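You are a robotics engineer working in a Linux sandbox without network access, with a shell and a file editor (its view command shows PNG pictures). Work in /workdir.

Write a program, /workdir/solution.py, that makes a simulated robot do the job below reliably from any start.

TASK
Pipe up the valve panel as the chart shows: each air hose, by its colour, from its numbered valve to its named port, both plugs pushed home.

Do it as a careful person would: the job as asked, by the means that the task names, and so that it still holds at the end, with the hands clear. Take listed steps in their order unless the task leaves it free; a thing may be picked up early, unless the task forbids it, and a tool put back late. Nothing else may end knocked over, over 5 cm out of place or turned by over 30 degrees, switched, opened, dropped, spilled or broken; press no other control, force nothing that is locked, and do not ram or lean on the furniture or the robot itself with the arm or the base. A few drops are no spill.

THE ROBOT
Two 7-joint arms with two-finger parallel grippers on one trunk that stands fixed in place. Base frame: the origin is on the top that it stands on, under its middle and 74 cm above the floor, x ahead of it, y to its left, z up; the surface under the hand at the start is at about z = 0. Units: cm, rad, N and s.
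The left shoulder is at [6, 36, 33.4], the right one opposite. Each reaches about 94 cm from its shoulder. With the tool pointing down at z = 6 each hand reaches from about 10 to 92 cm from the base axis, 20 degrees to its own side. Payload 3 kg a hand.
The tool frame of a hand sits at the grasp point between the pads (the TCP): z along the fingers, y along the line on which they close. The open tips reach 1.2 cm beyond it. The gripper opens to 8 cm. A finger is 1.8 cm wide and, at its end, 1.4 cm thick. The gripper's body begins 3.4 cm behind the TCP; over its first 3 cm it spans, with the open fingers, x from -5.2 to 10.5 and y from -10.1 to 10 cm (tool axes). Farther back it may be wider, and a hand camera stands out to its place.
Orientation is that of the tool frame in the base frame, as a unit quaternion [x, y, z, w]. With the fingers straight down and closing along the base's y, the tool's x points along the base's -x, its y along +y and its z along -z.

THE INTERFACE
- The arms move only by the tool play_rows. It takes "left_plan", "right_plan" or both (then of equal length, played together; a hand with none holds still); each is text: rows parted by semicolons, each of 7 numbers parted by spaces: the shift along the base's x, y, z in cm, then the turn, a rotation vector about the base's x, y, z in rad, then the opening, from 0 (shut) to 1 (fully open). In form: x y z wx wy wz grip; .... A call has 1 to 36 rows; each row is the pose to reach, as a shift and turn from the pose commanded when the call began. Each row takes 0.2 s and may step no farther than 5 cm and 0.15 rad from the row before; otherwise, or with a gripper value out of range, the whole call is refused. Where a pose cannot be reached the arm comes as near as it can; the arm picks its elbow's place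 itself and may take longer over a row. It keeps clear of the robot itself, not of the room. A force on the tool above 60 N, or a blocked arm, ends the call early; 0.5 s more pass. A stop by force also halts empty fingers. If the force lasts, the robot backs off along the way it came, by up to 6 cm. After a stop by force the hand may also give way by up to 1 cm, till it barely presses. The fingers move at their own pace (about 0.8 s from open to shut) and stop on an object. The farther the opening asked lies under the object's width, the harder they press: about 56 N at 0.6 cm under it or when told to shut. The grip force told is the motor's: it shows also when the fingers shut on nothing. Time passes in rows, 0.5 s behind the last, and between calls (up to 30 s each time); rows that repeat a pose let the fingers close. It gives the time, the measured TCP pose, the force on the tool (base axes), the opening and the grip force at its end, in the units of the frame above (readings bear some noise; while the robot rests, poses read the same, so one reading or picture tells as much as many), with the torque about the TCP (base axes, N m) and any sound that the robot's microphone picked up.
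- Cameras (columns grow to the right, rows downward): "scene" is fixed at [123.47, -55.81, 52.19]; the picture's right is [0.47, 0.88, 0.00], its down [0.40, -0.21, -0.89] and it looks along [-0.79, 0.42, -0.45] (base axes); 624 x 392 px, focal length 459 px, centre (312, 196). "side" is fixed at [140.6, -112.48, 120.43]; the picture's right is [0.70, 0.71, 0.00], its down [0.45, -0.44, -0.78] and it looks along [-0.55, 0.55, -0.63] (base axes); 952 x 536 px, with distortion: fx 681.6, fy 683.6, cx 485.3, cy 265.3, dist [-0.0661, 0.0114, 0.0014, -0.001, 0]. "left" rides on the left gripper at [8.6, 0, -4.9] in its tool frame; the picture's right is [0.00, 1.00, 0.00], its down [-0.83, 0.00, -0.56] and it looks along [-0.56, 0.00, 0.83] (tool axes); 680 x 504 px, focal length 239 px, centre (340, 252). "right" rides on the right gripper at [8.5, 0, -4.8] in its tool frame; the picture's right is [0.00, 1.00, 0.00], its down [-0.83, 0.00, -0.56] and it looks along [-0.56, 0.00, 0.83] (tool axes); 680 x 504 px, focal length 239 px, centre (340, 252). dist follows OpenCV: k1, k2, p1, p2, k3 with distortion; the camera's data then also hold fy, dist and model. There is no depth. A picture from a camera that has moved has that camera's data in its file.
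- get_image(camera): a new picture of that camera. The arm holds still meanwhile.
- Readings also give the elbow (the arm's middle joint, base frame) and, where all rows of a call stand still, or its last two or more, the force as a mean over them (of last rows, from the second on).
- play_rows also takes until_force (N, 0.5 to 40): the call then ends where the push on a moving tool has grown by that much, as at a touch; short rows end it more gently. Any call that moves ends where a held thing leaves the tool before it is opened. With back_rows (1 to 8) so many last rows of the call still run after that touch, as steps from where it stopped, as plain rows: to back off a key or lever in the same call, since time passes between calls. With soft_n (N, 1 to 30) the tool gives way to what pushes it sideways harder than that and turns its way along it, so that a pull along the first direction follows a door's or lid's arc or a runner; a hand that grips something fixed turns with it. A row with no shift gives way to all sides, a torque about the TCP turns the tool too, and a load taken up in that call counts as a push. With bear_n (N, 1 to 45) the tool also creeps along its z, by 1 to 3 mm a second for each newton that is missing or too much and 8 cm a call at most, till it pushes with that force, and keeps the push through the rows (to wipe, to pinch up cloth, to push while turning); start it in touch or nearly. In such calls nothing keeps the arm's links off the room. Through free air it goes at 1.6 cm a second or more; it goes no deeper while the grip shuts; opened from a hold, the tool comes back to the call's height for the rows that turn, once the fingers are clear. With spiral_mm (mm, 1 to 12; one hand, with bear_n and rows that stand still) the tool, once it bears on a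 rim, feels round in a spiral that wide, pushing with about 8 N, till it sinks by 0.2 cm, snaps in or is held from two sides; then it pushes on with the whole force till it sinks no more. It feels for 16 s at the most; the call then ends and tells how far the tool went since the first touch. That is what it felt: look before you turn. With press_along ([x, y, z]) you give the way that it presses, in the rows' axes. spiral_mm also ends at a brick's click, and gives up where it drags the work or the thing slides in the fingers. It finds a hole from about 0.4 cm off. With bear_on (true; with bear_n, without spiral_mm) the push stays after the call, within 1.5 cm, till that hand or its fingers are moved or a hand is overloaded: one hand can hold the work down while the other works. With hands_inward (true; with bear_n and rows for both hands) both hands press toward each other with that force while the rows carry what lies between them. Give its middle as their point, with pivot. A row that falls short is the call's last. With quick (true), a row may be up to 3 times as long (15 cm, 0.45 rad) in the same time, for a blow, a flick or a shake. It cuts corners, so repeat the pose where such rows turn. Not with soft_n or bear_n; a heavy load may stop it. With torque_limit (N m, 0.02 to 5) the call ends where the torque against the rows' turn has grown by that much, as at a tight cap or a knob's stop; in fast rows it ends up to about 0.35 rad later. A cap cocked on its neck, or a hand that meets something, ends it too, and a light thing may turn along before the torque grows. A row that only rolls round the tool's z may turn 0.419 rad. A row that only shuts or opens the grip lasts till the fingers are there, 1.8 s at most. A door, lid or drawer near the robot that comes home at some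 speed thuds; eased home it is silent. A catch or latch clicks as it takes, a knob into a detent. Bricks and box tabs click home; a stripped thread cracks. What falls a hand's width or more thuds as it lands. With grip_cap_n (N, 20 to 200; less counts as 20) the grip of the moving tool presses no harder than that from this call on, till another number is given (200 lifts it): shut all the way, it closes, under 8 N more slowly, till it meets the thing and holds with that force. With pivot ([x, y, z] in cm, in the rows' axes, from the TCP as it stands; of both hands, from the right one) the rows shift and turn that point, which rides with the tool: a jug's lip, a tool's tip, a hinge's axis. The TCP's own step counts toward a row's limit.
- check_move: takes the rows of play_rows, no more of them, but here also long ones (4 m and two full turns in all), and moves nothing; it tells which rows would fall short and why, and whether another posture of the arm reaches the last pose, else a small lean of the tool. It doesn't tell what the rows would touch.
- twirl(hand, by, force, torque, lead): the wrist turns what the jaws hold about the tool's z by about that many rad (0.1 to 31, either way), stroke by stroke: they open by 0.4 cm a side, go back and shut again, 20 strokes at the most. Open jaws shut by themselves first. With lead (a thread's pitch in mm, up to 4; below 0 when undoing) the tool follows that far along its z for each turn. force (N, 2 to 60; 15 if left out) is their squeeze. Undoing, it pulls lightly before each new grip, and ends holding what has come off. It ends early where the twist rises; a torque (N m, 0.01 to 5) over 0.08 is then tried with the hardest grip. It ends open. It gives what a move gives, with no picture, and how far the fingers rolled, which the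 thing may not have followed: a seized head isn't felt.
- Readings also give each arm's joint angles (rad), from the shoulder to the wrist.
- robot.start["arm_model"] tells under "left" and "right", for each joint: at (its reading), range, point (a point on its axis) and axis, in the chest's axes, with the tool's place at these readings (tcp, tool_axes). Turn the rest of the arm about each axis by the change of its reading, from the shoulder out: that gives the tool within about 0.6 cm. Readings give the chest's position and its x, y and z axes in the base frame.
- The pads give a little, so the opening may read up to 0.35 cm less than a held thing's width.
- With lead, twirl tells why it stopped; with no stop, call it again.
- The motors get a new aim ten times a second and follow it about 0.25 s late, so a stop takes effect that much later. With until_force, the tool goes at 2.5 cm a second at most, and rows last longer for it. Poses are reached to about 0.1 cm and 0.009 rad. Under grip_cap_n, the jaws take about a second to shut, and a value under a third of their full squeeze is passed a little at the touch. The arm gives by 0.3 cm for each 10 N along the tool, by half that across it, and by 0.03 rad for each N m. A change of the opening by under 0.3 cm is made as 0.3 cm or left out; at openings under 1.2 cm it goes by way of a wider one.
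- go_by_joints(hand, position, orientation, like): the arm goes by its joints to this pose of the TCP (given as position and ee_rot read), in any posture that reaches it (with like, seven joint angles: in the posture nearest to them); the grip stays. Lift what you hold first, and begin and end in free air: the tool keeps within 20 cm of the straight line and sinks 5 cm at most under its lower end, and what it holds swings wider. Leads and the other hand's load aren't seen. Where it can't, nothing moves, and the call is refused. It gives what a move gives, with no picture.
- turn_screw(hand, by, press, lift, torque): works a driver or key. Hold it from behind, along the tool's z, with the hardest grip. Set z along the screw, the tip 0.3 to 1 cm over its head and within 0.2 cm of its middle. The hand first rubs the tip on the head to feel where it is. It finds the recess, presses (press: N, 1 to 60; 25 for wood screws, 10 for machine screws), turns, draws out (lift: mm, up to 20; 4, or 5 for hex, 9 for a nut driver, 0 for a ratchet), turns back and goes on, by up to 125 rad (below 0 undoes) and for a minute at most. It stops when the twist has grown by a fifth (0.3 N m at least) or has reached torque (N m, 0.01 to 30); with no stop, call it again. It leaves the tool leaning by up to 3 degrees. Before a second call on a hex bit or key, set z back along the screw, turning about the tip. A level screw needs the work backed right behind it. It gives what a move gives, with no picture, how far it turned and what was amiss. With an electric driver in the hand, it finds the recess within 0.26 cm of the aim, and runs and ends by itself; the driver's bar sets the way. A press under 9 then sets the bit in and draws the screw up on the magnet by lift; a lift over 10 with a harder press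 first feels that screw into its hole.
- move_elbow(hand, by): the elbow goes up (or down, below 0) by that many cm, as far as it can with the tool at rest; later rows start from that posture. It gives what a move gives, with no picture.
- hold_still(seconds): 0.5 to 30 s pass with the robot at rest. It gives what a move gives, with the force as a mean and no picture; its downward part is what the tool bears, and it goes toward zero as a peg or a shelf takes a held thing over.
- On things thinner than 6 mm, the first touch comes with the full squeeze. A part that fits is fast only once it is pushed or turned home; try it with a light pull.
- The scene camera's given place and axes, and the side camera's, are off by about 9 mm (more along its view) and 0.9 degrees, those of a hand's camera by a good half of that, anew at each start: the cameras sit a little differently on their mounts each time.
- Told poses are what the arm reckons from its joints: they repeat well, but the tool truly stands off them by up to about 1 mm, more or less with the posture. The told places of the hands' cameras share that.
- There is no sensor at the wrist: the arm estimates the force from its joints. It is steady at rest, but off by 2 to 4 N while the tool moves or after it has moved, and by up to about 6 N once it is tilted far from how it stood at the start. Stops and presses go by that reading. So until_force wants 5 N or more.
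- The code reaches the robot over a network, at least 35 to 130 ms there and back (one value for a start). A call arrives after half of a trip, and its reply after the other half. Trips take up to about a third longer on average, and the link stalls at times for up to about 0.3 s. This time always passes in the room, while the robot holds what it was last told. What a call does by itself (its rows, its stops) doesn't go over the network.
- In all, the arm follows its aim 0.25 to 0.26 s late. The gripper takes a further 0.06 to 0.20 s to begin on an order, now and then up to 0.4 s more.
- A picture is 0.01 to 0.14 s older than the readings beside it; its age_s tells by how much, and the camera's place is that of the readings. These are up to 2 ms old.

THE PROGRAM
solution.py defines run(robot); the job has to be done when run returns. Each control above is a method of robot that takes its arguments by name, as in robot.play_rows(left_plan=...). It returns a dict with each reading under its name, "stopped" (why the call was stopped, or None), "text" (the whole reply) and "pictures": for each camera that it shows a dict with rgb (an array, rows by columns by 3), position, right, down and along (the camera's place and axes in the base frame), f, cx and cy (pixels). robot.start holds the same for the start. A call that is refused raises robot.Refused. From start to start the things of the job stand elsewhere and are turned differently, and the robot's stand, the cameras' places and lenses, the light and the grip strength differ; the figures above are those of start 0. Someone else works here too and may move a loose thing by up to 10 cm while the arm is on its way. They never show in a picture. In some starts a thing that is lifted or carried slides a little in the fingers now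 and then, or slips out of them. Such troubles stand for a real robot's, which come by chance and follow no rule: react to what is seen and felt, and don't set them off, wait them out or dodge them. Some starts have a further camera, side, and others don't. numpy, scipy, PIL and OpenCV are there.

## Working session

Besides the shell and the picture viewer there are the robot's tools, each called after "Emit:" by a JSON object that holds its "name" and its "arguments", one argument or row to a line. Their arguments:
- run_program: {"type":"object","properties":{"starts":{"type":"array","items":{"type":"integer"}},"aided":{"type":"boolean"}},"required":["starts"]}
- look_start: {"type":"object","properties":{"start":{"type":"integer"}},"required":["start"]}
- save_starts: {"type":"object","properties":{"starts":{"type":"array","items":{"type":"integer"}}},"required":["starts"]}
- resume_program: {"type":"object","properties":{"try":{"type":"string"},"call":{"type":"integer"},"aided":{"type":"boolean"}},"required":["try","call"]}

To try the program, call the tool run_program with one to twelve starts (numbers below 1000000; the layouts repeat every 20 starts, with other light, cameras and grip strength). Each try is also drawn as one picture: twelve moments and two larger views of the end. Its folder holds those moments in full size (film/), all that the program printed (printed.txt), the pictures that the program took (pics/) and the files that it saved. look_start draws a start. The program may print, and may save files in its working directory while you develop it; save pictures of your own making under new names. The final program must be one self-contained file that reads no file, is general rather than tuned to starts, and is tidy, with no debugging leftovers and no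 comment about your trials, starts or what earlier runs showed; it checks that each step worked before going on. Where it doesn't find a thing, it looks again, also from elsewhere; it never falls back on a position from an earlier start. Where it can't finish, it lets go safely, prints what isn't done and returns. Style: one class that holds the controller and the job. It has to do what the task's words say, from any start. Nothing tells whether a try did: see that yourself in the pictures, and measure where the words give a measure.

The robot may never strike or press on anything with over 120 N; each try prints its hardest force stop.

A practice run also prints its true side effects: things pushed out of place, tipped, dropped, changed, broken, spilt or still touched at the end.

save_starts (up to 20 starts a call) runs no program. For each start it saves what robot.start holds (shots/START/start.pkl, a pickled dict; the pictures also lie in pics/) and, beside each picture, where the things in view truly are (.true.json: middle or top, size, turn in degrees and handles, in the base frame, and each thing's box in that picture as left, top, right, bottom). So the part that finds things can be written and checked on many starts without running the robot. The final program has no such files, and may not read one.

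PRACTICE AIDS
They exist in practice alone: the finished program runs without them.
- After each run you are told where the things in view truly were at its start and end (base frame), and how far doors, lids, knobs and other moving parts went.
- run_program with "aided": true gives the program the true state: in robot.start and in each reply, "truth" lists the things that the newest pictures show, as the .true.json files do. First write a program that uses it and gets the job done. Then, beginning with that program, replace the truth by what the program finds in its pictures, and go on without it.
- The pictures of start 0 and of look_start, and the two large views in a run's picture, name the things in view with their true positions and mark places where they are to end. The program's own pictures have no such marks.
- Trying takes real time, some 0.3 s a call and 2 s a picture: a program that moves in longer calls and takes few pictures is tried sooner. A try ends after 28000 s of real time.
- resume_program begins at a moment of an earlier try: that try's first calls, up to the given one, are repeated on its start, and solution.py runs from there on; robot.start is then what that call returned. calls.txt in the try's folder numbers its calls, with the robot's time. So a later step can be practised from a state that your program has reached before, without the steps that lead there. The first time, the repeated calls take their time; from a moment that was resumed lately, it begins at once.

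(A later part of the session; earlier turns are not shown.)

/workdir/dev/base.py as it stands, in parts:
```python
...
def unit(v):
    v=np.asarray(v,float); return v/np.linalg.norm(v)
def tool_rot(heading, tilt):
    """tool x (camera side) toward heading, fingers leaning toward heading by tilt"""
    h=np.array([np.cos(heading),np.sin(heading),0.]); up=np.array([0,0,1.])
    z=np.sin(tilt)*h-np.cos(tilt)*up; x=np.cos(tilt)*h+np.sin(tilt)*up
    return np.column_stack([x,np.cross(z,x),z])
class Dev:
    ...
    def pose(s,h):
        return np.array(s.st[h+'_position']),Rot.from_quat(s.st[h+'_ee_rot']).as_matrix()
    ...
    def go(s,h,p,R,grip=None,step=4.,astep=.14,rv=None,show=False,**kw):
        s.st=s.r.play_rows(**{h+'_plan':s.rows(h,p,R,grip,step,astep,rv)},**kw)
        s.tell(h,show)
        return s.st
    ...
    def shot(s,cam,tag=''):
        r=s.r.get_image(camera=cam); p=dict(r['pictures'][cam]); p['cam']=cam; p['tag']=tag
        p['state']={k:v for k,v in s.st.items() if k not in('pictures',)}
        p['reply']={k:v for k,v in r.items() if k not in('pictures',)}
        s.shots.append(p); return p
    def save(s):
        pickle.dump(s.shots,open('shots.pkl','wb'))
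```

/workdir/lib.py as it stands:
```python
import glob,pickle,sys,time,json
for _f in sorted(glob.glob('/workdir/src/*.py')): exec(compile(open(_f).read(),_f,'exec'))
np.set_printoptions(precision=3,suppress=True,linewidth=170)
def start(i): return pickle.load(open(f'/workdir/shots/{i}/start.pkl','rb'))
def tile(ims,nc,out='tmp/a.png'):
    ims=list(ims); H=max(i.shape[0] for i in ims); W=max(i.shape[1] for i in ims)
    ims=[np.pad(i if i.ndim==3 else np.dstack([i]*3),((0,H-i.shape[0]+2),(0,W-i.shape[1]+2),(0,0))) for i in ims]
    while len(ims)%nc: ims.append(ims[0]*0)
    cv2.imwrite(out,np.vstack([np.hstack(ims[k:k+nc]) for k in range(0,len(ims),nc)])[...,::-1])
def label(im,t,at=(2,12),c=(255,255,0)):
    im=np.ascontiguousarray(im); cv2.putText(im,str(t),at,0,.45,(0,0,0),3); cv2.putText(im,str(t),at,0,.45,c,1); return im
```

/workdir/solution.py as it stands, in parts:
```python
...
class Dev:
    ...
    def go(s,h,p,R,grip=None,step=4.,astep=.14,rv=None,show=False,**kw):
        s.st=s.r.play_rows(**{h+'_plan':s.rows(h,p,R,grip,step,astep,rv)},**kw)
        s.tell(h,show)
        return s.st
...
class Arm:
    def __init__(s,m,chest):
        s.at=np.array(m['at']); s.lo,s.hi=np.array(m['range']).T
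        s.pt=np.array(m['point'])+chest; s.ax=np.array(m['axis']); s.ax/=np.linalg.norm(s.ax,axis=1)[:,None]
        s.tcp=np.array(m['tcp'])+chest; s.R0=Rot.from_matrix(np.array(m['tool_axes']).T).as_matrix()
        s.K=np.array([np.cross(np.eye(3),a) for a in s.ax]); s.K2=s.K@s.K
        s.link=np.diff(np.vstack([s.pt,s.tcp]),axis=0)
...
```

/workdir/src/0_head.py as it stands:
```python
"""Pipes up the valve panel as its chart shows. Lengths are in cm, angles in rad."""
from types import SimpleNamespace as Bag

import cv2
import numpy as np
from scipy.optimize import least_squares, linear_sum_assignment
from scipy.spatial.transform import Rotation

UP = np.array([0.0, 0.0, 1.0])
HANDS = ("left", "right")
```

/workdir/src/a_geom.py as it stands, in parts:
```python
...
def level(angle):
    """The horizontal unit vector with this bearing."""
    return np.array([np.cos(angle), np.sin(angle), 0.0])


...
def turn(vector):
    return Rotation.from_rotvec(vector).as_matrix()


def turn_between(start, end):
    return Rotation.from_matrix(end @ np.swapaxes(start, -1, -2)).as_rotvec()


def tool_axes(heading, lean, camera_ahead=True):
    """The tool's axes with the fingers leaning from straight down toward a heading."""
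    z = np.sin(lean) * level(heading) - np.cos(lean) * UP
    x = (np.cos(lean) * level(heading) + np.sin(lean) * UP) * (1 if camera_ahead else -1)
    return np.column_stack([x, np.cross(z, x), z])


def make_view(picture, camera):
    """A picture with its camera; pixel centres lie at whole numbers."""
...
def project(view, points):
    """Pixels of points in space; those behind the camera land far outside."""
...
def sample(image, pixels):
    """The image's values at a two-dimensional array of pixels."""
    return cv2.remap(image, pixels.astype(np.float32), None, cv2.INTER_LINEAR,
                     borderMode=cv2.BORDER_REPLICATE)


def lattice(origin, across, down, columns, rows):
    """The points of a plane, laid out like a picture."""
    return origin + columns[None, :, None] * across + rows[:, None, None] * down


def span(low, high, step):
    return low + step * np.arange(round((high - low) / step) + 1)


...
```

View /workdir/tmp/a.png

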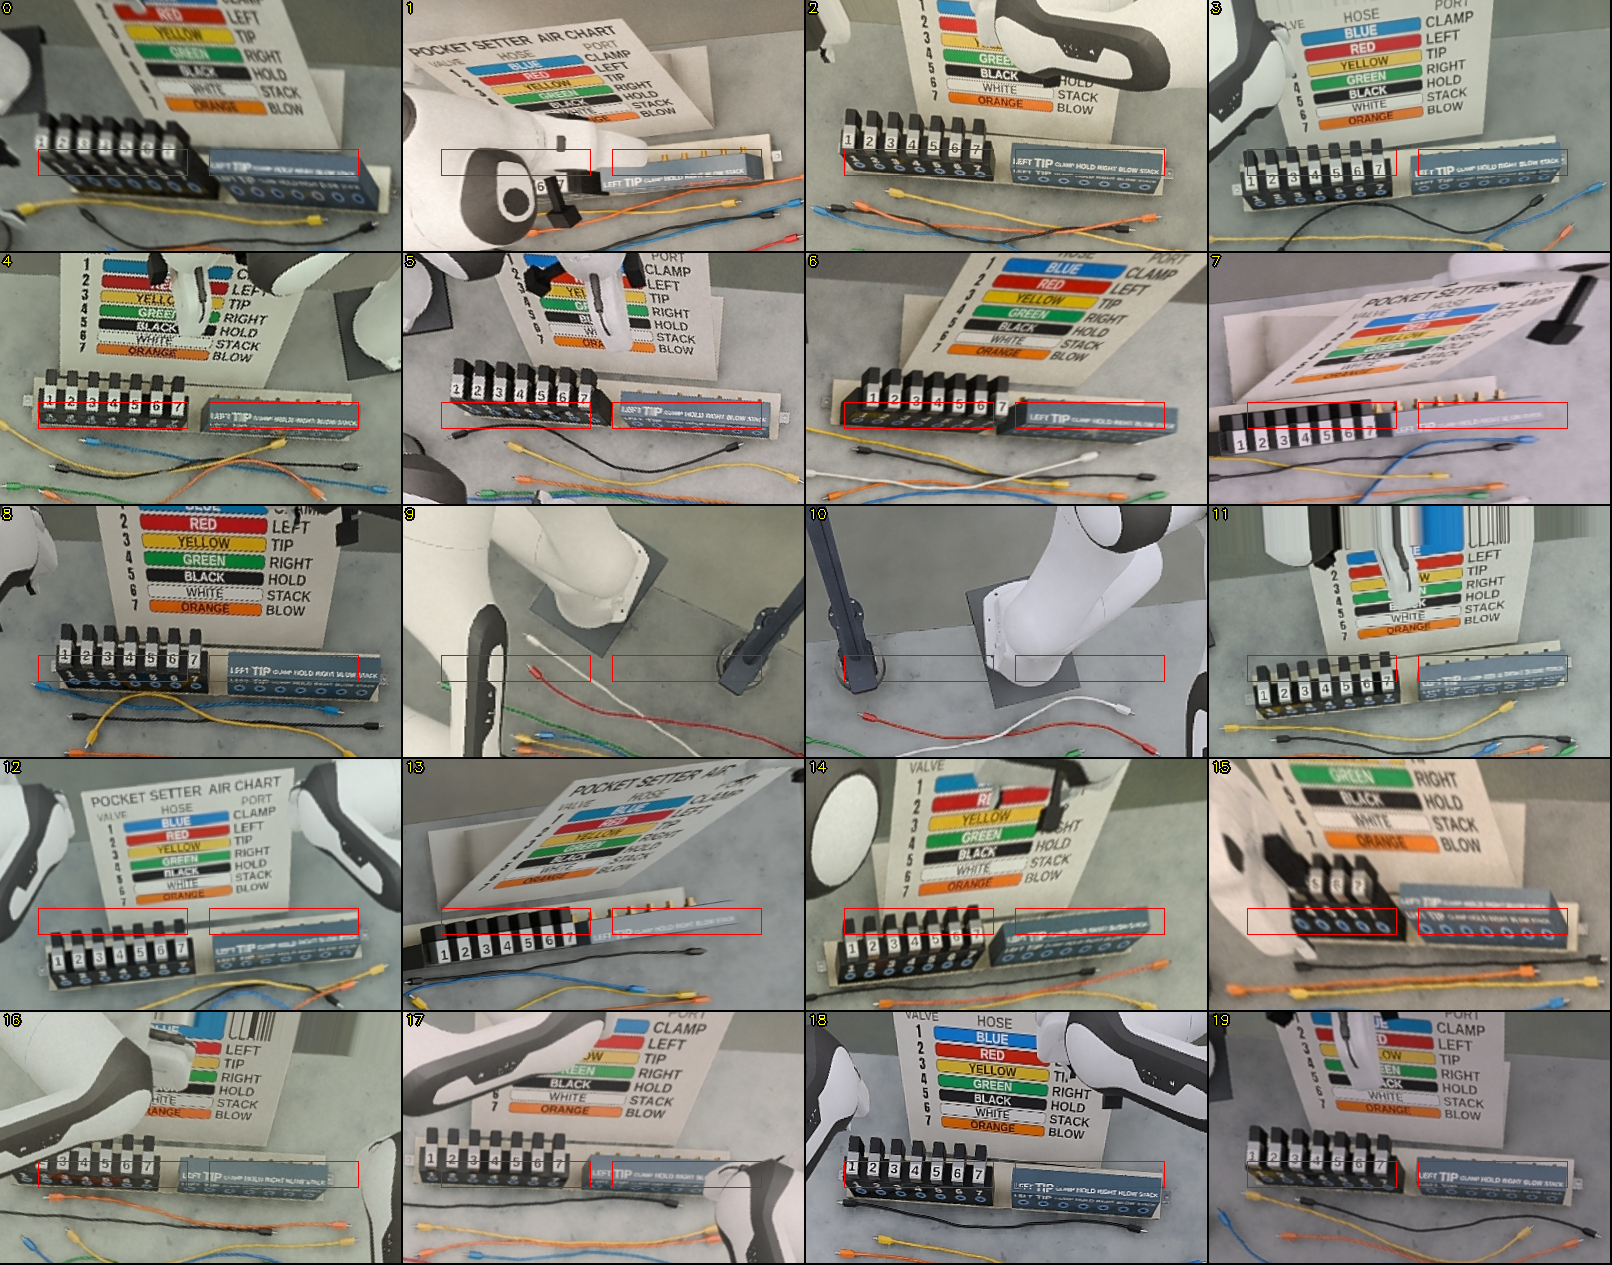

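```bash
cd /workdir; cat > src/d_arm.py <<'EOF'
# ---------------------------------------------------------------- the arms


def make_arm(model, chest):
    axes = unit(model["axis"])
    cross = np.array([np.cross(np.eye(3), axis) for axis in axes])
    points = np.vstack([model["point"], model["tcp"]]) + chest
    low, high = np.array(model["range"]).T
    return Bag(at=np.array(model["at"]), low=low, high=high, axes=axes, cross=cross,
               shoulder=points[0], links=np.diff(points, axis=0),
               tool=Rotation.from_matrix(np.transpose(model["tool_axes"])).as_matrix())


def chain(arm, postures):
    """Joint points (the TCP last), joint axes and tool axes for a stack of postures."""
    change = (np.atleast_2d(postures) - arm.at)[..., None, None]
    turns = np.eye(3) + np.sin(change) * arm.cross + (1 - np.cos(change)) * (arm.cross @ arm.cross)
    points, axes = np.empty((len(change), 8, 3)), np.empty((len(change), 7, 3))
    points[:, 0], total = arm.shoulder, np.eye(3)
    for joint in range(7):
        total = total @ turns[:, joint]
        axes[:, joint] = total @ arm.axes[joint]
        points[:, joint + 1] = points[:, joint] + total @ arm.links[joint]
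    return points, axes, total @ arm.tool


def reach(arm, postures, place, tool, steps):
    """Moves postures to a tool pose by the least joint motion; also tells which got there."""
    for step in range(steps + 1):
        points, axes, now = chain(arm, postures)
        error = np.hstack([(place - points[:, 7]) / 100, turn_between(now, tool)])
        if step == steps:
            return postures, np.abs(error).max(1) < 1e-3
        jacobian = np.concatenate([np.cross(axes, points[:, 7:] - points[:, :7]) / 100, axes], 2)
        normal = jacobian.transpose(0, 2, 1) @ jacobian + 1e-4 * np.eye(6)
        move = (jacobian @ np.linalg.solve(normal, error[..., None]))[..., 0]
        move /= np.maximum(1, np.abs(move).max(1, keepdims=True) / 0.5)
        postures = np.clip(postures + move, arm.low, arm.high)


def joint_room(arm, postures):
    """How far postures stay from the joints' ends, a stretched elbow and a folded wrist."""
    ends = np.minimum(postures - arm.low, arm.high - postures).min(-1)
    return np.minimum(ends, np.minimum(postures[..., 3] - 0.62, 2.3 - postures[..., 5]))


def postures_for(arm, place, tool):
    """A spread of postures that all give this tool pose."""
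    seeds = np.random.default_rng(0).uniform([-1.6, -0.6, -1.4, 1.2, -2.6, -0.3, -3.4],
                                             [1.9, 1.1, 1.4, 2.8, 2.6, 1.4, 1.9], (64, 7))
    found, there = reach(arm, seeds, place, tool, 18)
    found = found[there & (joint_room(arm, found) > JOINT_ROOM)]
    return found[np.unique(np.round(found / 0.25), axis=0, return_index=True)[1]]


def between(poses, shift=4.0, angle=0.14):
    """Poses in even steps along straight legs, without the first."""
    steps = []
    for (start, first), (end, last) in zip(poses, poses[1:]):
        vector = turn_between(first, last)
        count = int(max(np.linalg.norm(end - start) / shift, np.linalg.norm(vector) / angle)) + 1
        steps += [(start + (end - start) * part, turn(vector * part) @ first)
                  for part in np.arange(1, count + 1) / count]
    return steps


def hand_shape():
    """Balls (x, y, z, radius in tool axes) round the gripper's body, its box and its camera."""
    balls = [(x, y, z, 0.5) for y in span(-9.75, 9.75, 1.95) for side in (-1, 1)
             for x, z in ((1.8 * side, -3.95), (2.2 * side, -9.8))]
    balls += [(x, y, z, 0.2) for y in (-1.5, 1.5)
              for x, z in ((-3.2, -4.9), (-4.1, -4.9), (-5.0, -4.9), (-5.0, -8.2))]
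    balls += [(9.2, 0, -6.5, 1.9), (6.3, 0, -7.6, 1.4), (4.0, 0, -8.6, 1.4)]
    return np.array(balls)


HAND_BALLS = hand_shape()
LINK_RADII = np.array([7, 7, 7, 6.5, 6.5, 6.5, 6.5, 6.3, 6, 5, 4.2, 5.2, 5.5, 5.2, 5, 4.6, 3])


def arm_shape(arm, postures):
    """Middles of the balls round the links and round the hand, and the TCP."""
    points, axes, tool = chain(arm, postures)
    shoulder, upper, elbow, wrist, tcp = (points[:, k] for k in (0, 2, 3, 4, 7))
    back = axes[:, 4] * np.sign(((elbow - wrist) * axes[:, 4]).sum(1, keepdims=True))
    side, down = axes[:, 5], tool[..., 2]
    links = [shoulder + 6 * axes[:, 1], shoulder - 6 * axes[:, 1],
             0.65 * shoulder + 0.35 * upper, 0.4 * shoulder + 0.6 * upper,
             0.2 * shoulder + 0.5 * upper + 0.3 * elbow,
             elbow + 5.5 * axes[:, 3], elbow - 5.5 * axes[:, 3],
             wrist + 31 * back, wrist + 23 * back, wrist + 16 * back + 5 * side,
             wrist + 8 * back + 8.5 * side, wrist + 8 * side, wrist,
             tcp - 20.7 * down, tcp - 24 * down, tcp - 14 * down,
             tcp + tool @ np.array([-4.2, 4.2, -12.5])]
    return np.stack(links, 1), tcp[:, None] + HAND_BALLS[:, :3] @ tool.transpose(0, 2, 1), tcp


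def box_distance(points, middle, axes, half):
    beyond = np.abs((points - middle) @ axes) - half
    return np.linalg.norm(np.maximum(beyond, 0), axis=-1) + np.minimum(beyond.max(-1), 0)


def rod_distance(points, start, end, radius):
    line = np.subtract(end, start)
    part = np.clip((points - start) @ line / (line @ line), 0, 1)
    return np.linalg.norm(points - start - part[..., None] * line, axis=-1) - radius


def balls_distance(points, middles, radii):
    squares = (points ** 2).sum(-1)[..., None] + (middles ** 2).sum(-1)[..., None, :] \
        - 2 * points @ np.swapaxes(middles, -1, -2)
    return (np.sqrt(np.maximum(squares, 0)) - radii).min(-1)


EOF
echo 'JOINT_ROOM = 0.08

' >> src/0_head.py
cat > tmp/t.py <<'EOF'
exec(open('lib.py').read())
ims=[]
for i,c in ((0,'side'),(12,'scene'),(9,'scene'),(7,'side')):
    d=start(i); v=make_view(d['pictures'][c],c); im=v.rgb.copy()
    for h in HANDS:
        a=make_arm(d['arm_model'][h],np.array(d['chest position'])); L,H,_=arm_shape(a,a.at)
        for p,r in list(zip(L[0],LINK_RADII))+list(zip(H[0],HAND_BALLS[:,3])):
            cv2.circle(im,tuple(project(v,p).astype(int)),int(r*v.focal[0]/((p-v.place)@v.axes[:,2])),(255,0,0))
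    ims.append(im)
t=time.time(); print(len(postures_for(a,np.array([45,10,5.]),tool_axes(0,.35))),time.time()-t)
tile([ims[0],ims[1],ims[3],ims[2]],2)
EOF
python3 tmp/t.py
cat > dev/e5.py <<'EOF'
def run(robot):
    d=Dev(robot)
    try:
        for h in ('left','right'):
            p,R=d.pose(h); d.go(h,[p[0],p[1],52],R)
        for h,y in (('left',20),('right',-20)) if d.pose('left')[0][1]<20 else (('right',-20),('left',20)):
            d.go(h,[54,y,56],tool_rot(np.pi,.33))
        for c in ('left','right','scene'): d.shot(c)
    finally: d.save()
EOF
cat dev/base.py dev/e5.py > solution.py
```

```text
26 0.007638692855834961
```

View /workdir/tmp/a.png

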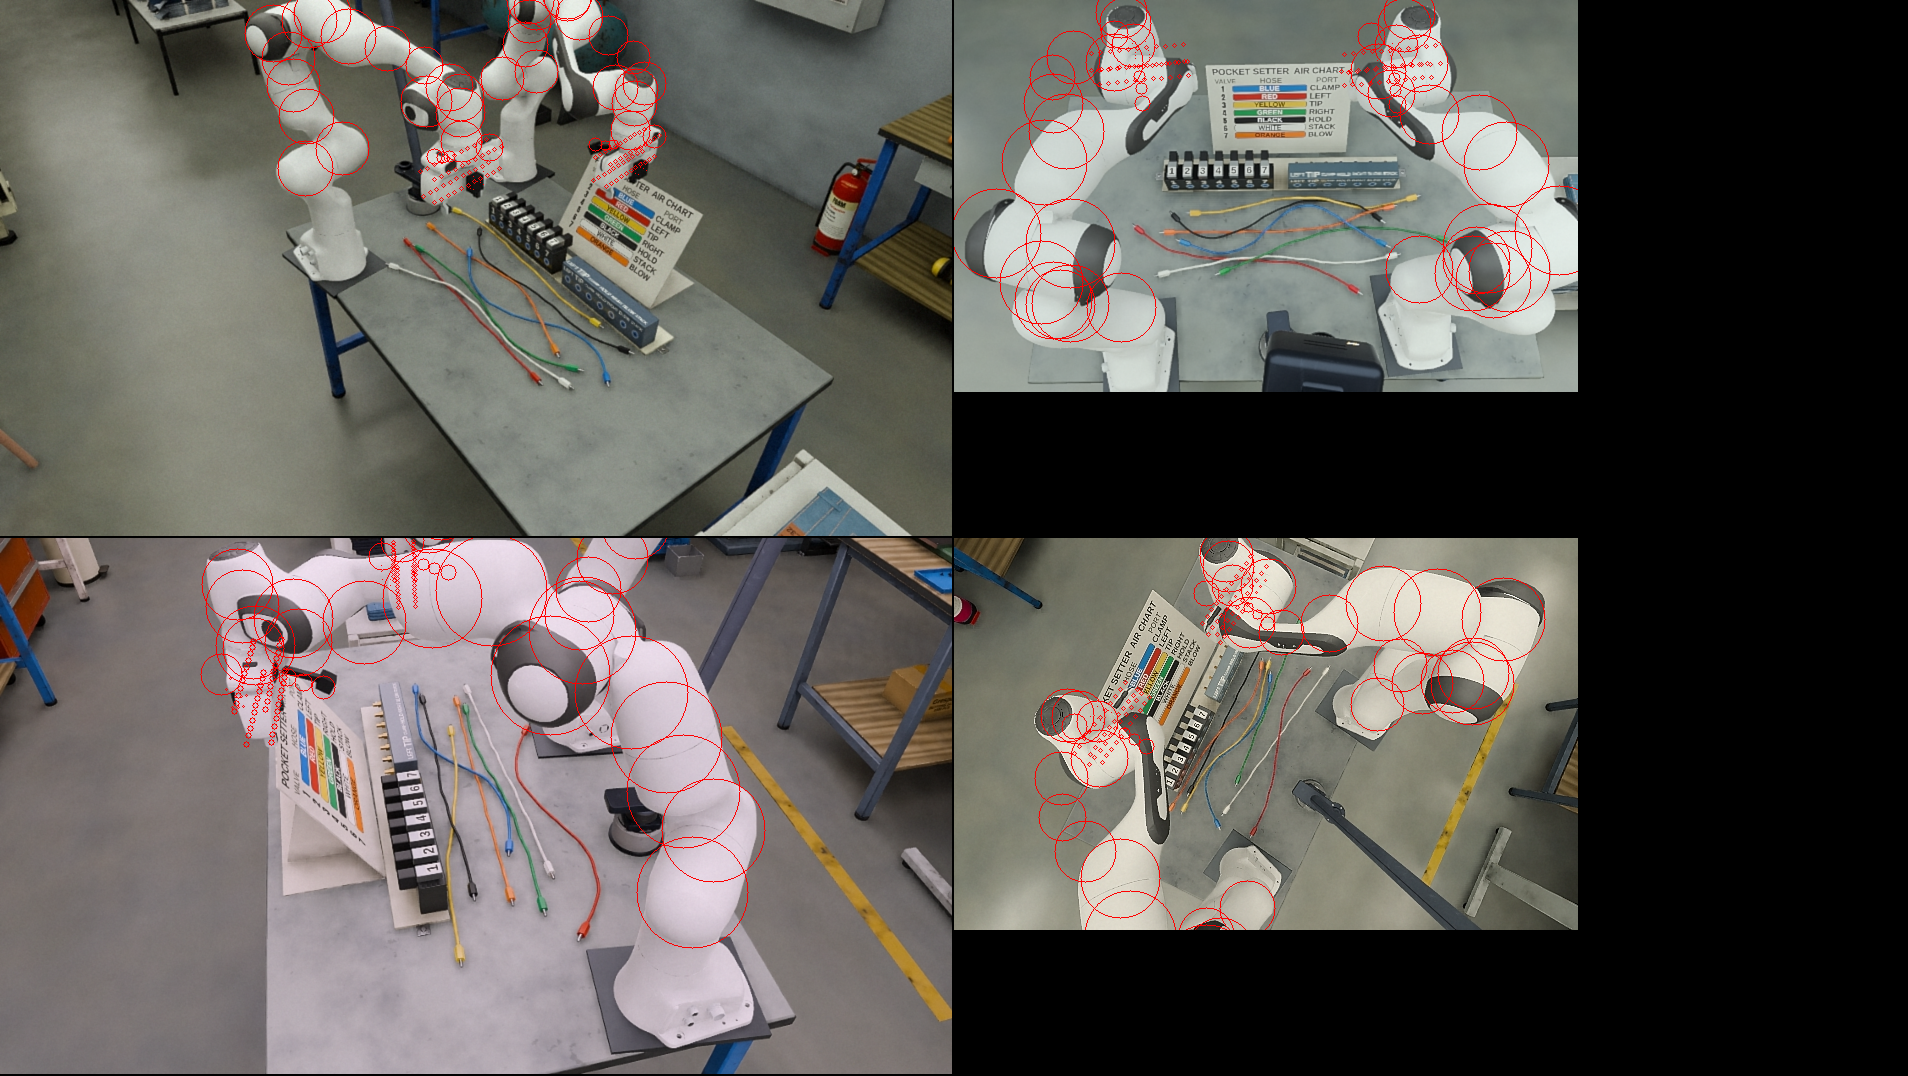

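```bash
cd /workdir; python3 - <<'EOF'
s=open('src/d_arm.py').read()
s=s.replace("side, down = axes[:, 5], tool[..., 2]","side, down = -np.sign(arm.shoulder[1]) * axes[:, 5], tool[..., 2]")
s=s.replace("tcp + tool @ np.array([-4.2, 4.2, -12.5])]","tcp + tool @ np.array([-4.2, 4.2, -12.5]), tcp + tool @ np.array([-4.2, -4.2, -12.5])]")
s=s.replace("5, 4.6, 3])","5, 4.6, 3, 3])")
open('src/d_arm.py','w').write(s)
EOF
sed -i 's/^        s.tell(h,show)$/        if s.st["stopped"]: s.tell(h,show)/' solution.py
```

```text
(no output)
```

Emit:
{"name": "run_program", "arguments": {
  "starts": [20,21,22,24,25,27,28,29,30,34]
}}

```text
start 20: the program ran to its end; ended at 7 s after 7 calls; force stops 0; side effects: none; picture: runs/006_start20/film.png
truly, at the start (base frame, cm): blue air hose middle [56.8, -14.0, 0.3]; blue hose plug middle [27.7, -8.2, 0.7], turned 144.0 degrees; blue hose plug middle [86.6, -16.8, 0.7], turned 59.0 degrees; red air hose middle [42.5, -22.5, 0.3]; red hose plug middle [11.4, -16.2, 0.7], turned 161.0 degrees; red hose plug middle [73.6, -28.7, 0.7], turned 168.0 degrees; yellow air hose middle [40.9, 1.4, 0.3]; yellow hose plug middle [9.7, 4.9, 0.7], turned -119.0 degrees; yellow hose plug middle [72.1, -4.2, 0.7], turned -163.0 degrees; green air hose middle [47.0, -19.6, 0.3]; green hose plug middle [15.7, -15.8, 0.7], turned -47.0 degrees; green hose plug middle [77.8, -20.0, 0.7], turned -92.0 degrees; black air hose middle [52.1, -5.4, 0.3]; black hose plug middle [21.5, 2.0, 0.7], turned 106.0 degrees; black hose plug middle [83.5, -6.9, 0.7], turned -167.0 degrees; white air hose middle [48.0, -23.1, 0.5]
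truly, at the end (base frame, cm): blue air hose middle [56.8, -14.0, 0.3]; blue hose plug middle [27.7, -8.2, 0.7], turned 144.0 degrees; blue hose plug middle [86.6, -16.8, 0.7], turned 59.0 degrees; red air hose middle [42.5, -22.5, 0.3]; red hose plug middle [11.4, -16.2, 0.7], turned 161.0 degrees; red hose plug middle [73.6, -28.7, 0.7], turned 168.0 degrees; yellow air hose middle [40.9, 1.4, 0.3]; yellow hose plug middle [9.7, 4.9, 0.7], turned -119.0 degrees; yellow hose plug middle [72.1, -4.2, 0.7], turned -163.0 degrees; green air hose middle [47.0, -19.6, 0.3]; green hose plug middle [15.7, -15.8, 0.7], turned -47.0 degrees; green hose plug middle [77.8, -20.0, 0.7], turned -92.0 degrees; black air hose middle [52.1, -5.4, 0.3]; black hose plug middle [21.5, 2.0, 0.7], turned 106.0 degrees; black hose plug middle [83.5, -6.9, 0.7], turned -167.0 degrees; white air hose middle [48.0, -23.1, 0.5]

start 21: the program ran to its end; ended at 7 s after 7 calls; force stops 0; side effects: none; picture: runs/006_start21/film.png
truly, at the start (base frame, cm): blue air hose middle [33.5, -12.4, -0.5]; blue hose plug middle [25.5, 18.3, -0.2], turned 130.0 degrees; blue hose plug middle [41.4, -43.1, -0.2], turned -57.0 degrees; red air hose middle [23.8, -12.3, -0.4]; red hose plug middle [10.8, 16.0, -0.2], turned -75.0 degrees; red hose plug middle [33.5, -42.3, -0.2], turned 122.0 degrees; yellow air hose middle [38.9, 2.7, -0.5]; yellow hose plug middle [36.4, 34.3, -0.2], turned -31.0 degrees; yellow hose plug middle [41.4, -28.8, -0.2], turned 173.0 degrees; green air hose middle [23.4, -6.6, -0.2]; green hose plug middle [21.1, 24.1, -0.2], turned -126.0 degrees; green hose plug middle [27.6, -35.7, -0.2], turned -47.0 degrees; black air hose middle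 [33.5, -5.9, -0.4]; black hose plug middle [31.0, 25.2, -0.2], turned -23.0 degrees; black hose plug middle [38.7, -37.1, -0.2], turned -85.0 degrees; white air hose middle [19.4, -5.5, -0.5]
truly, at the end (base frame, cm): blue air hose middle [33.5, -12.4, -0.5]; blue hose plug middle [25.5, 18.3, -0.2], turned 130.0 degrees; blue hose plug middle [41.4, -43.1, -0.2], turned -57.0 degrees; red air hose middle [23.8, -12.3, -0.4]; red hose plug middle [10.8, 16.0, -0.2], turned -75.0 degrees; red hose plug middle [33.5, -42.3, -0.2], turned 122.0 degrees; yellow air hose middle [38.9, 2.7, -0.5]; yellow hose plug middle [36.4, 34.3, -0.2], turned -31.0 degrees; yellow hose plug middle [41.4, -28.8, -0.2], turned 173.0 degrees; green air hose middle [23.4, -6.6, -0.2]; green hose plug middle [21.1, 24.1, -0.2], turned -126.0 degrees; green hose plug middle [27.6, -35.7, -0.2], turned -47.0 degrees; black air hose middle [33.5, -5.9, -0.4]; black hose plug middle [31.0, 25.2, -0.2], turned -23.0 degrees; black hose plug middle [38.7, -37.1, -0.2], turned -85.0 degrees; white air hose middle [19.4, -5.5, -0.5]

start 22: the program ran to its end; ended at 7 s after 7 calls; force stops 0; side effects: none; picture: runs/006_start22/film.png
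truly, at the start (base frame, cm): blue air hose middle [35.0, 18.5, 0.4]; blue hose plug middle [45.2, 48.1, 0.6], turned -104.0 degrees; blue hose plug middle [22.6, -10.2, 0.6], turned -123.0 degrees; red air hose middle [22.2, 22.2, 0.3]; red hose plug middle [29.2, 53.0, 0.6], turned -179.0 degrees; red hose plug middle [12.7, -7.7, 0.6], turned 97.0 degrees; yellow air hose middle [37.5, 1.5, 0.3]; yellow hose plug middle [47.3, 31.6, 0.6], turned 35.0 degrees; yellow hose plug middle [27.6, -28.7, 0.6], turned 114.0 degrees; green air hose middle [30.0, 10.2, 0.3]; green hose plug middle [35.4, 41.1, 0.6], turned 10.0 degrees; green hose plug middle [23.8, -19.6, 0.6], turned -48.0 degrees; black air hose middle [37.0, 13.4, 0.7]; black hose plug middle [44.2, 42.7, 0.7], turned 91.0 degrees; black hose plug middle [34.2, -16.7, 0.6], turned 112.0 degrees; white air hose middle [19.4, 10.3, 0.5]
truly, at the end (base frame, cm): blue air hose middle [35.0, 18.5, 0.4]; blue hose plug middle [45.2, 48.1, 0.6], turned -104.0 degrees; blue hose plug middle [22.6, -10.2, 0.6], turned -123.0 degrees; red air hose middle [22.2, 22.2, 0.3]; red hose plug middle [29.2, 53.0, 0.6], turned -179.0 degrees; red hose plug middle [12.7, -7.7, 0.6], turned 97.0 degrees; yellow air hose middle [37.5, 1.5, 0.3]; yellow hose plug middle [47.3, 31.6, 0.6], turned 35.0 degrees; yellow hose plug middle [27.6, -28.7, 0.6], turned 114.0 degrees; green air hose middle [30.0, 10.2, 0.3]; green hose plug middle [35.4, 41.1, 0.6], turned 10.0 degrees; green hose plug middle [23.8, -19.6, 0.6], turned -48.0 degrees; black air hose middle [37.0, 13.4, 0.7]; black hose plug middle [44.2, 42.7, 0.7], turned 91.0 degrees; black hose plug middle [34.2, -16.7, 0.6], turned 112.0 degrees; white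 air hose middle [19.4, 10.3, 0.5]

start 24: the program ran to its end; ended at 7 s after 7 calls; force stops 0; side effects: none; picture: runs/006_start24/film.png
truly, at the start (base frame, cm): blue air hose middle [42.8, -12.0, 0.0]; blue hose plug middle [72.8, -22.4, 0.3], turned 1.0 degrees; blue hose plug middle [12.8, -1.7, 0.3], turned 135.0 degrees; red air hose middle [45.9, 4.4, 0.0]; red hose plug middle [77.2, 1.8, 0.3], turned 84.0 degrees; red hose plug middle [15.1, 11.3, 0.3], turned -42.0 degrees; yellow air hose middle [63.4, -16.7, 0.1]; yellow hose plug middle [90.9, -29.5, 0.3], turned -73.0 degrees; yellow hose plug middle [32.5, -15.2, 0.3], turned -171.0 degrees; green air hose middle [61.0, -5.6, 0.3]; green hose plug middle [90.8, -15.8, 0.3], turned 53.0 degrees; green hose plug middle [31.2, 4.6, 0.3], turned -33.0 degrees; black air hose middle [49.2, -12.7, 0.2]; black hose plug middle [79.9, -17.8, 0.3], turned -91.0 degrees; black hose plug middle [18.2, -7.5, 0.3], turned 38.0 degrees; white air hose middle [46.4, 0.3, 0.0]
truly, at the end (base frame, cm): blue air hose middle [42.8, -12.0, 0.0]; blue hose plug middle [72.8, -22.4, 0.3], turned 1.0 degrees; blue hose plug middle [12.8, -1.7, 0.3], turned 135.0 degrees; red air hose middle [45.9, 4.4, 0.0]; red hose plug middle [77.2, 1.8, 0.3], turned 84.0 degrees; red hose plug middle [15.1, 11.3, 0.3], turned -42.0 degrees; yellow air hose middle [63.4, -16.7, 0.1]; yellow hose plug middle [90.9, -29.5, 0.3], turned -73.0 degrees; yellow hose plug middle [32.5, -15.2, 0.3], turned -171.0 degrees; green air hose middle [61.0, -5.6, 0.3]; green hose plug middle [90.8, -15.8, 0.3], turned 53.0 degrees; green hose plug middle [31.2, 4.6, 0.3], turned -33.0 degrees; black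 air hose middle [49.2, -12.7, 0.2]; black hose plug middle [79.9, -17.8, 0.3], turned -91.0 degrees; black hose plug middle [18.2, -7.5, 0.3], turned 38.0 degrees; white air hose middle [46.4, 0.3, 0.0]

start 25: the program ran to its end; ended at 7 s after 7 calls; force stops 0; side effects: none; picture: runs/006_start25/film.png
truly, at the start (base frame, cm): blue air hose middle [39.0, -15.0, -0.4]; blue hose plug middle [7.8, -9.9, -0.1], turned 133.0 degrees; blue hose plug middle [69.9, -21.8, -0.1], turned -106.0 degrees; red air hose middle [50.5, -32.7, -0.4]; red hose plug middle [25.4, -15.7, 0.0], turned -32.0 degrees; red hose plug middle [78.4, -34.3, -0.1], turned -79.0 degrees; yellow air hose middle [54.3, -11.2, -0.4]; yellow hose plug middle [25.5, -1.5, -0.1], turned -26.0 degrees; yellow hose plug middle [83.5, -17.8, -0.1], turned 42.0 degrees; green air hose middle [48.2, -17.1, -0.3]; green hose plug middle [17.3, -10.7, -0.1], turned 179.0 degrees; green hose plug middle [79.0, -24.6, -0.1], turned -147.0 degrees; black air hose middle [42.7, -4.5, -0.4]; black hose plug middle [13.6, 2.8, -0.1], turned -64.0 degrees; black hose plug middle [72.2, -8.6, -0.1], turned -75.0 degrees; white air hose middle [45.0, -23.6, -0.4]
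truly, at the end (base frame, cm): blue air hose middle [39.0, -15.0, -0.4]; blue hose plug middle [7.8, -9.9, -0.1], turned 133.0 degrees; blue hose plug middle [69.9, -21.8, -0.1], turned -106.0 degrees; red air hose middle [50.5, -32.7, -0.4]; red hose plug middle [25.4, -15.7, 0.0], turned -32.0 degrees; red hose plug middle [78.4, -34.3, -0.1], turned -79.0 degrees; yellow air hose middle [54.3, -11.2, -0.4]; yellow hose plug middle [25.5, -1.5, -0.1], turned -26.0 degrees; yellow hose plug middle [83.5, -17.8, -0.1], turned 42.0 degrees; green air hose middle [48.2, -17.1, -0.3]; green hose plug middle [17.3, -10.7, -0.1], turned 179.0 degrees; green hose plug middle [79.0, -24.6, -0.1], turned -147.0 degrees; black air hose middle [42.7, -4.5, -0.4]; black hose plug middle [13.6, 2.8, -0.1], turned -64.0 degrees; black hose plug middle [72.2, -8.6, -0.1], turned -75.0 degrees; white air hose middle [45.0, -23.6, -0.4]

start 27: the program ran to its end; ended at 8 s after 7 calls; force stops 0; side effects: none; picture: runs/006_start27/film.png
truly, at the start (base frame, cm): blue air hose middle [34.6, -27.3, 0.0]; blue hose plug middle [26.3, 0.8, 0.1], turned -16.0 degrees; blue hose plug middle [42.8, -56.2, 0.1], turned 168.0 degrees; red air hose middle [15.9, -6.2, -0.3]; red hose plug middle [16.1, 21.4, 0.1], turned -57.0 degrees; red hose plug middle [17.1, -35.4, 0.1], turned -36.0 degrees; yellow air hose middle [36.9, -6.2, -0.1]; yellow hose plug middle [37.7, 25.3, 0.1], turned -136.0 degrees; yellow hose plug middle [34.9, -37.7, 0.1], turned -90.0 degrees; green air hose middle [26.0, -15.3, -0.3]; green hose plug middle [21.8, 15.9, 0.1], turned -138.0 degrees; green hose plug middle [29.7, -46.3, 0.1], turned -32.0 degrees; black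 air hose middle [38.1, -19.9, -0.2]; black hose plug middle [34.2, 11.5, 0.1], turned 0.0 degrees; black hose plug middle [41.2, -51.4, 0.1], turned -144.0 degrees; white air hose middle [24.2, -23.5, -0.3]
truly, at the end (base frame, cm): blue air hose middle [34.6, -27.3, 0.0]; blue hose plug middle [26.3, 0.8, 0.1], turned -16.0 degrees; blue hose plug middle [42.8, -56.2, 0.1], turned 168.0 degrees; red air hose middle [15.9, -6.2, -0.3]; red hose plug middle [16.1, 21.4, 0.1], turned -57.0 degrees; red hose plug middle [17.1, -35.4, 0.1], turned -36.0 degrees; yellow air hose middle [36.9, -6.2, -0.1]; yellow hose plug middle [37.7, 25.3, 0.1], turned -136.0 degrees; yellow hose plug middle [34.9, -37.7, 0.1], turned -90.0 degrees; green air hose middle [26.0, -15.3, -0.3]; green hose plug middle [21.8, 15.9, 0.1], turned -138.0 degrees; green hose plug middle [29.7, -46.3, 0.1], turned -32.0 degrees; black air hose middle [38.1, -19.9, -0.2]; black hose plug middle [34.2, 11.5, 0.1], turned 0.0 degrees; black hose plug middle [41.2, -51.4, 0.1], turned -144.0 degrees; white air hose middle [24.2, -23.5, -0.3]

start 28: the program ran to its end; ended at 6 s after 7 calls; force stops 0; side effects: none; picture: runs/006_start28/film.png
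truly, at the start (base frame, cm): blue air hose middle [43.4, 5.5, -0.2]; blue hose plug middle [52.5, 35.7, 0.1], turned 53.0 degrees; blue hose plug middle [36.0, -25.2, 0.1], turned 22.0 degrees; red air hose middle [12.7, 7.0, -0.2]; red hose plug middle [25.4, 34.5, 0.1], turned -49.0 degrees; red hose plug middle [0.6, -21.1, 0.1], turned -45.0 degrees; yellow air hose middle [38.3, 0.0, 0.1]; yellow hose plug middle [39.4, 27.2, 0.2], turned -42.0 degrees; yellow hose plug middle [25.3, -28.2, 0.1], turned -33.0 degrees; green air hose middle [19.5, 5.4, -0.2]; green hose plug middle [35.2, 32.1, 0.1], turned -30.0 degrees; green hose plug middle [16.9, -23.3, 0.1], turned -144.0 degrees; black air hose middle [38.1, -1.9, -0.2]; black hose plug middle [44.7, 29.1, 0.1], turned 48.0 degrees; black hose plug middle [31.4, -32.9, 0.1], turned 121.0 degrees; white air hose middle [23.7, 14.8, -0.1]
truly, at the end (base frame, cm): blue air hose middle [43.4, 5.5, -0.2]; blue hose plug middle [52.5, 35.7, 0.1], turned 53.0 degrees; blue hose plug middle [36.0, -25.2, 0.1], turned 22.0 degrees; red air hose middle [12.7, 7.0, -0.2]; red hose plug middle [25.4, 34.5, 0.1], turned -49.0 degrees; red hose plug middle [0.6, -21.1, 0.1], turned -45.0 degrees; yellow air hose middle [38.3, 0.0, 0.1]; yellow hose plug middle [39.4, 27.2, 0.2], turned -42.0 degrees; yellow hose plug middle [25.3, -28.2, 0.1], turned -33.0 degrees; green air hose middle [19.5, 5.4, -0.2]; green hose plug middle [35.2, 32.1, 0.1], turned -30.0 degrees; green hose plug middle [16.9, -23.3, 0.1], turned -144.0 degrees; black air hose middle [38.1, -1.9, -0.2]; black hose plug middle [44.7, 29.1, 0.1], turned 48.0 degrees; black hose plug middle [31.4, -32.9, 0.1], turned 121.0 degrees; white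 air hose middle [23.7, 14.8, -0.1]

start 29: the program ran to its end; ended at 7 s after 7 calls; force stops 0; side effects: none; picture: runs/006_start29/film.png
truly, at the start (base frame, cm): blue air hose middle [31.9, 2.4, -0.3]; blue hose plug middle [21.3, 27.8, 0.1], turned -117.0 degrees; blue hose plug middle [36.5, -27.2, 0.1], turned -135.0 degrees; red air hose middle [19.0, -6.7, -0.2]; red hose plug middle [9.2, 23.1, 0.1], turned 39.0 degrees; red hose plug middle [26.2, -36.6, 0.1], turned -11.0 degrees; yellow air hose middle [34.9, -0.9, -0.3]; yellow hose plug middle [34.7, 30.2, 0.1], turned 35.0 degrees; yellow hose plug middle [39.9, -31.1, 0.1], turned -136.0 degrees; green air hose middle [31.9, -19.8, -0.3]; green hose plug middle [24.5, 11.1, 0.1], turned 99.0 degrees; green hose plug middle [39.4, -50.5, 0.1], turned 99.0 degrees; black air hose middle [41.4, -7.4, -0.3]; black hose plug middle [36.6, 23.9, 0.1], turned 173.0 degrees; black hose plug middle [46.3, -38.8, 0.1], turned 97.0 degrees; white air hose middle [21.3, -9.3, -0.3]
truly, at the end (base frame, cm): blue air hose middle [31.9, 2.4, -0.3]; blue hose plug middle [21.3, 27.8, 0.1], turned -117.0 degrees; blue hose plug middle [36.5, -27.2, 0.1], turned -135.0 degrees; red air hose middle [19.0, -6.7, -0.2]; red hose plug middle [9.2, 23.1, 0.1], turned 39.0 degrees; red hose plug middle [26.2, -36.6, 0.1], turned -11.0 degrees; yellow air hose middle [34.9, -0.9, -0.3]; yellow hose plug middle [34.7, 30.2, 0.1], turned 35.0 degrees; yellow hose plug middle [39.9, -31.1, 0.1], turned -136.0 degrees; green air hose middle [31.9, -19.8, -0.3]; green hose plug middle [24.5, 11.1, 0.1], turned 99.0 degrees; green hose plug middle [39.4, -50.5, 0.1], turned 99.0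 degrees; black air hose middle [41.4, -7.4, -0.3]; black hose plug middle [36.6, 23.9, 0.1], turned 173.0 degrees; black hose plug middle [46.3, -38.8, 0.1], turned 97.0 degrees; white air hose middle [21.3, -9.3, -0.3]

start 30: the program ran to its end; ended at 9 s after 7 calls; force stops 0; side effects: none; picture: runs/006_start30/film.png
truly, at the start (base frame, cm): blue air hose middle [32.3, 18.3, -0.1]; blue hose plug middle [36.7, 49.7, 0.3], turned -174.0 degrees; blue hose plug middle [27.9, -13.1, 0.3], turned 90.0 degrees; red air hose middle [21.6, 28.0, -0.1]; red hose plug middle [32.5, 57.6, 0.3], turned -30.0 degrees; red hose plug middle [10.7, -1.6, 0.3], turned 49.0 degrees; yellow air hose middle [45.3, 23.9, 0.0]; yellow hose plug middle [47.4, 54.9, 0.3], turned 174.0 degrees; yellow hose plug middle [34.9, -5.5, 0.3], turned -113.0 degrees; green air hose middle [26.3, 10.6, 0.1]; green hose plug middle [29.4, 40.3, 0.3], turned 34.0 degrees; green hose plug middle [11.8, -16.2, 0.3], turned 139.0 degrees; black air hose middle [38.3, 9.6, -0.1]; black hose plug middle [41.6, 40.4, 0.3], turned -31.0 degrees; black hose plug middle [31.4, -20.1, 0.3], turned 6.0 degrees; white air hose middle [20.6, 23.2, 0.1]
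truly, at the end (base frame, cm): blue air hose middle [32.3, 18.3, -0.1]; blue hose plug middle [36.7, 49.7, 0.3], turned -174.0 degrees; blue hose plug middle [27.9, -13.1, 0.3], turned 90.0 degrees; red air hose middle [21.6, 28.0, -0.1]; red hose plug middle [32.5, 57.6, 0.3], turned -30.0 degrees; red hose plug middle [10.7, -1.6, 0.3], turned 49.0 degrees; yellow air hose middle [45.3, 23.9, 0.0]; yellow hose plug middle [47.4, 54.9, 0.3], turned 174.0 degrees; yellow hose plug middle [34.9, -5.5, 0.3], turned -113.0 degrees; green air hose middle [26.3, 10.6, 0.1]; green hose plug middle [29.4, 40.3, 0.3], turned 34.0 degrees; green hose plug middle [11.8, -16.2, 0.3], turned 139.0 degrees; black air hose middle [38.3, 9.6, -0.1]; black hose plug middle [41.6, 40.4, 0.3], turned -31.0 degrees; black hose plug middle [31.4, -20.1, 0.3], turned 6.0 degrees; white air hose middle [20.6, 23.2, 0.1]

start 34: the program ran to its end; ended at 8 s after 7 calls; force stops 0; side effects: none; picture: runs/006_start34/film.png
truly, at the start (base frame, cm): blue air hose middle [30.4, -12.6, -0.5]; blue hose plug middle [25.4, 17.5, -0.2], turned 5.0 degrees; blue hose plug middle [33.3, -43.1, -0.2], turned 0.0 degrees; red air hose middle [22.1, -12.6, -0.5]; red hose plug middle [18.7, 18.1, -0.2], turned 105.0 degrees; red hose plug middle [25.2, -43.0, -0.2], turned -157.0 degrees; yellow air hose middle [38.7, -23.5, -0.5]; yellow hose plug middle [33.1, 7.6, -0.2], turned 110.0 degrees; yellow hose plug middle [39.2, -54.7, -0.2], turned 45.0 degrees; green air hose middle [30.5, -21.1, -0.4]; green hose plug middle [25.7, 10.0, -0.2], turned -115.0 degrees; green hose plug middle [32.5, -52.5, -0.2], turned 122.0 degrees; black air hose middle [42.1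, -8.9, -0.5]; black hose plug middle [37.5, 22.3, -0.2], turned 129.0 degrees; black hose plug middle [46.6, -40.3, -0.2], turned 131.0 degrees; white air hose middle [26.3, -27.4, -0.4]
truly, at the end (base frame, cm): blue air hose middle [30.4, -12.6, -0.5]; blue hose plug middle [25.4, 17.5, -0.2], turned 5.0 degrees; blue hose plug middle [33.3, -43.1, -0.2], turned 0.0 degrees; red air hose middle [22.1, -12.6, -0.5]; red hose plug middle [18.7, 18.1, -0.2], turned 105.0 degrees; red hose plug middle [25.2, -43.0, -0.2], turned -157.0 degrees; yellow air hose middle [38.7, -23.5, -0.5]; yellow hose plug middle [33.1, 7.6, -0.2], turned 110.0 degrees; yellow hose plug middle [39.2, -54.7, -0.2], turned 45.0 degrees; green air hose middle [30.5, -21.1, -0.4]; green hose plug middle [25.7, 10.0, -0.2], turned -115.0 degrees; green hose plug middle [32.5, -52.5, -0.2], turned 122.0 degrees; black air hose middle [42.1, -8.9, -0.5]; black hose plug middle [37.5, 22.3, -0.2], turned 129.0 degrees; black hose plug middle [46.6, -40.3, -0.2], turned 131.0 degrees; white air hose middle [26.3, -27.4, -0.4]
```

```bash
cd /workdir; cat > tmp/t.py <<'EOF'
exec(open('lib.py').read())
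ims=[]
for f in sorted(glob.glob('runs/006_*/shots.pkl')):
    S=pickle.load(open(f,'rb'))
    for p in S[:2]:
        v=make_view(p,p['cam'])
        ims.append(label(sample(v.rgb,project(v,lattice(8.2*UP,-level(np.pi/2),-level(0),span(-60,60,.3),span(-90,-5,.3)))),f[14:16]))
tile(ims,4)
EOF
python3 tmp/t.py
```

```text
(no output)
```

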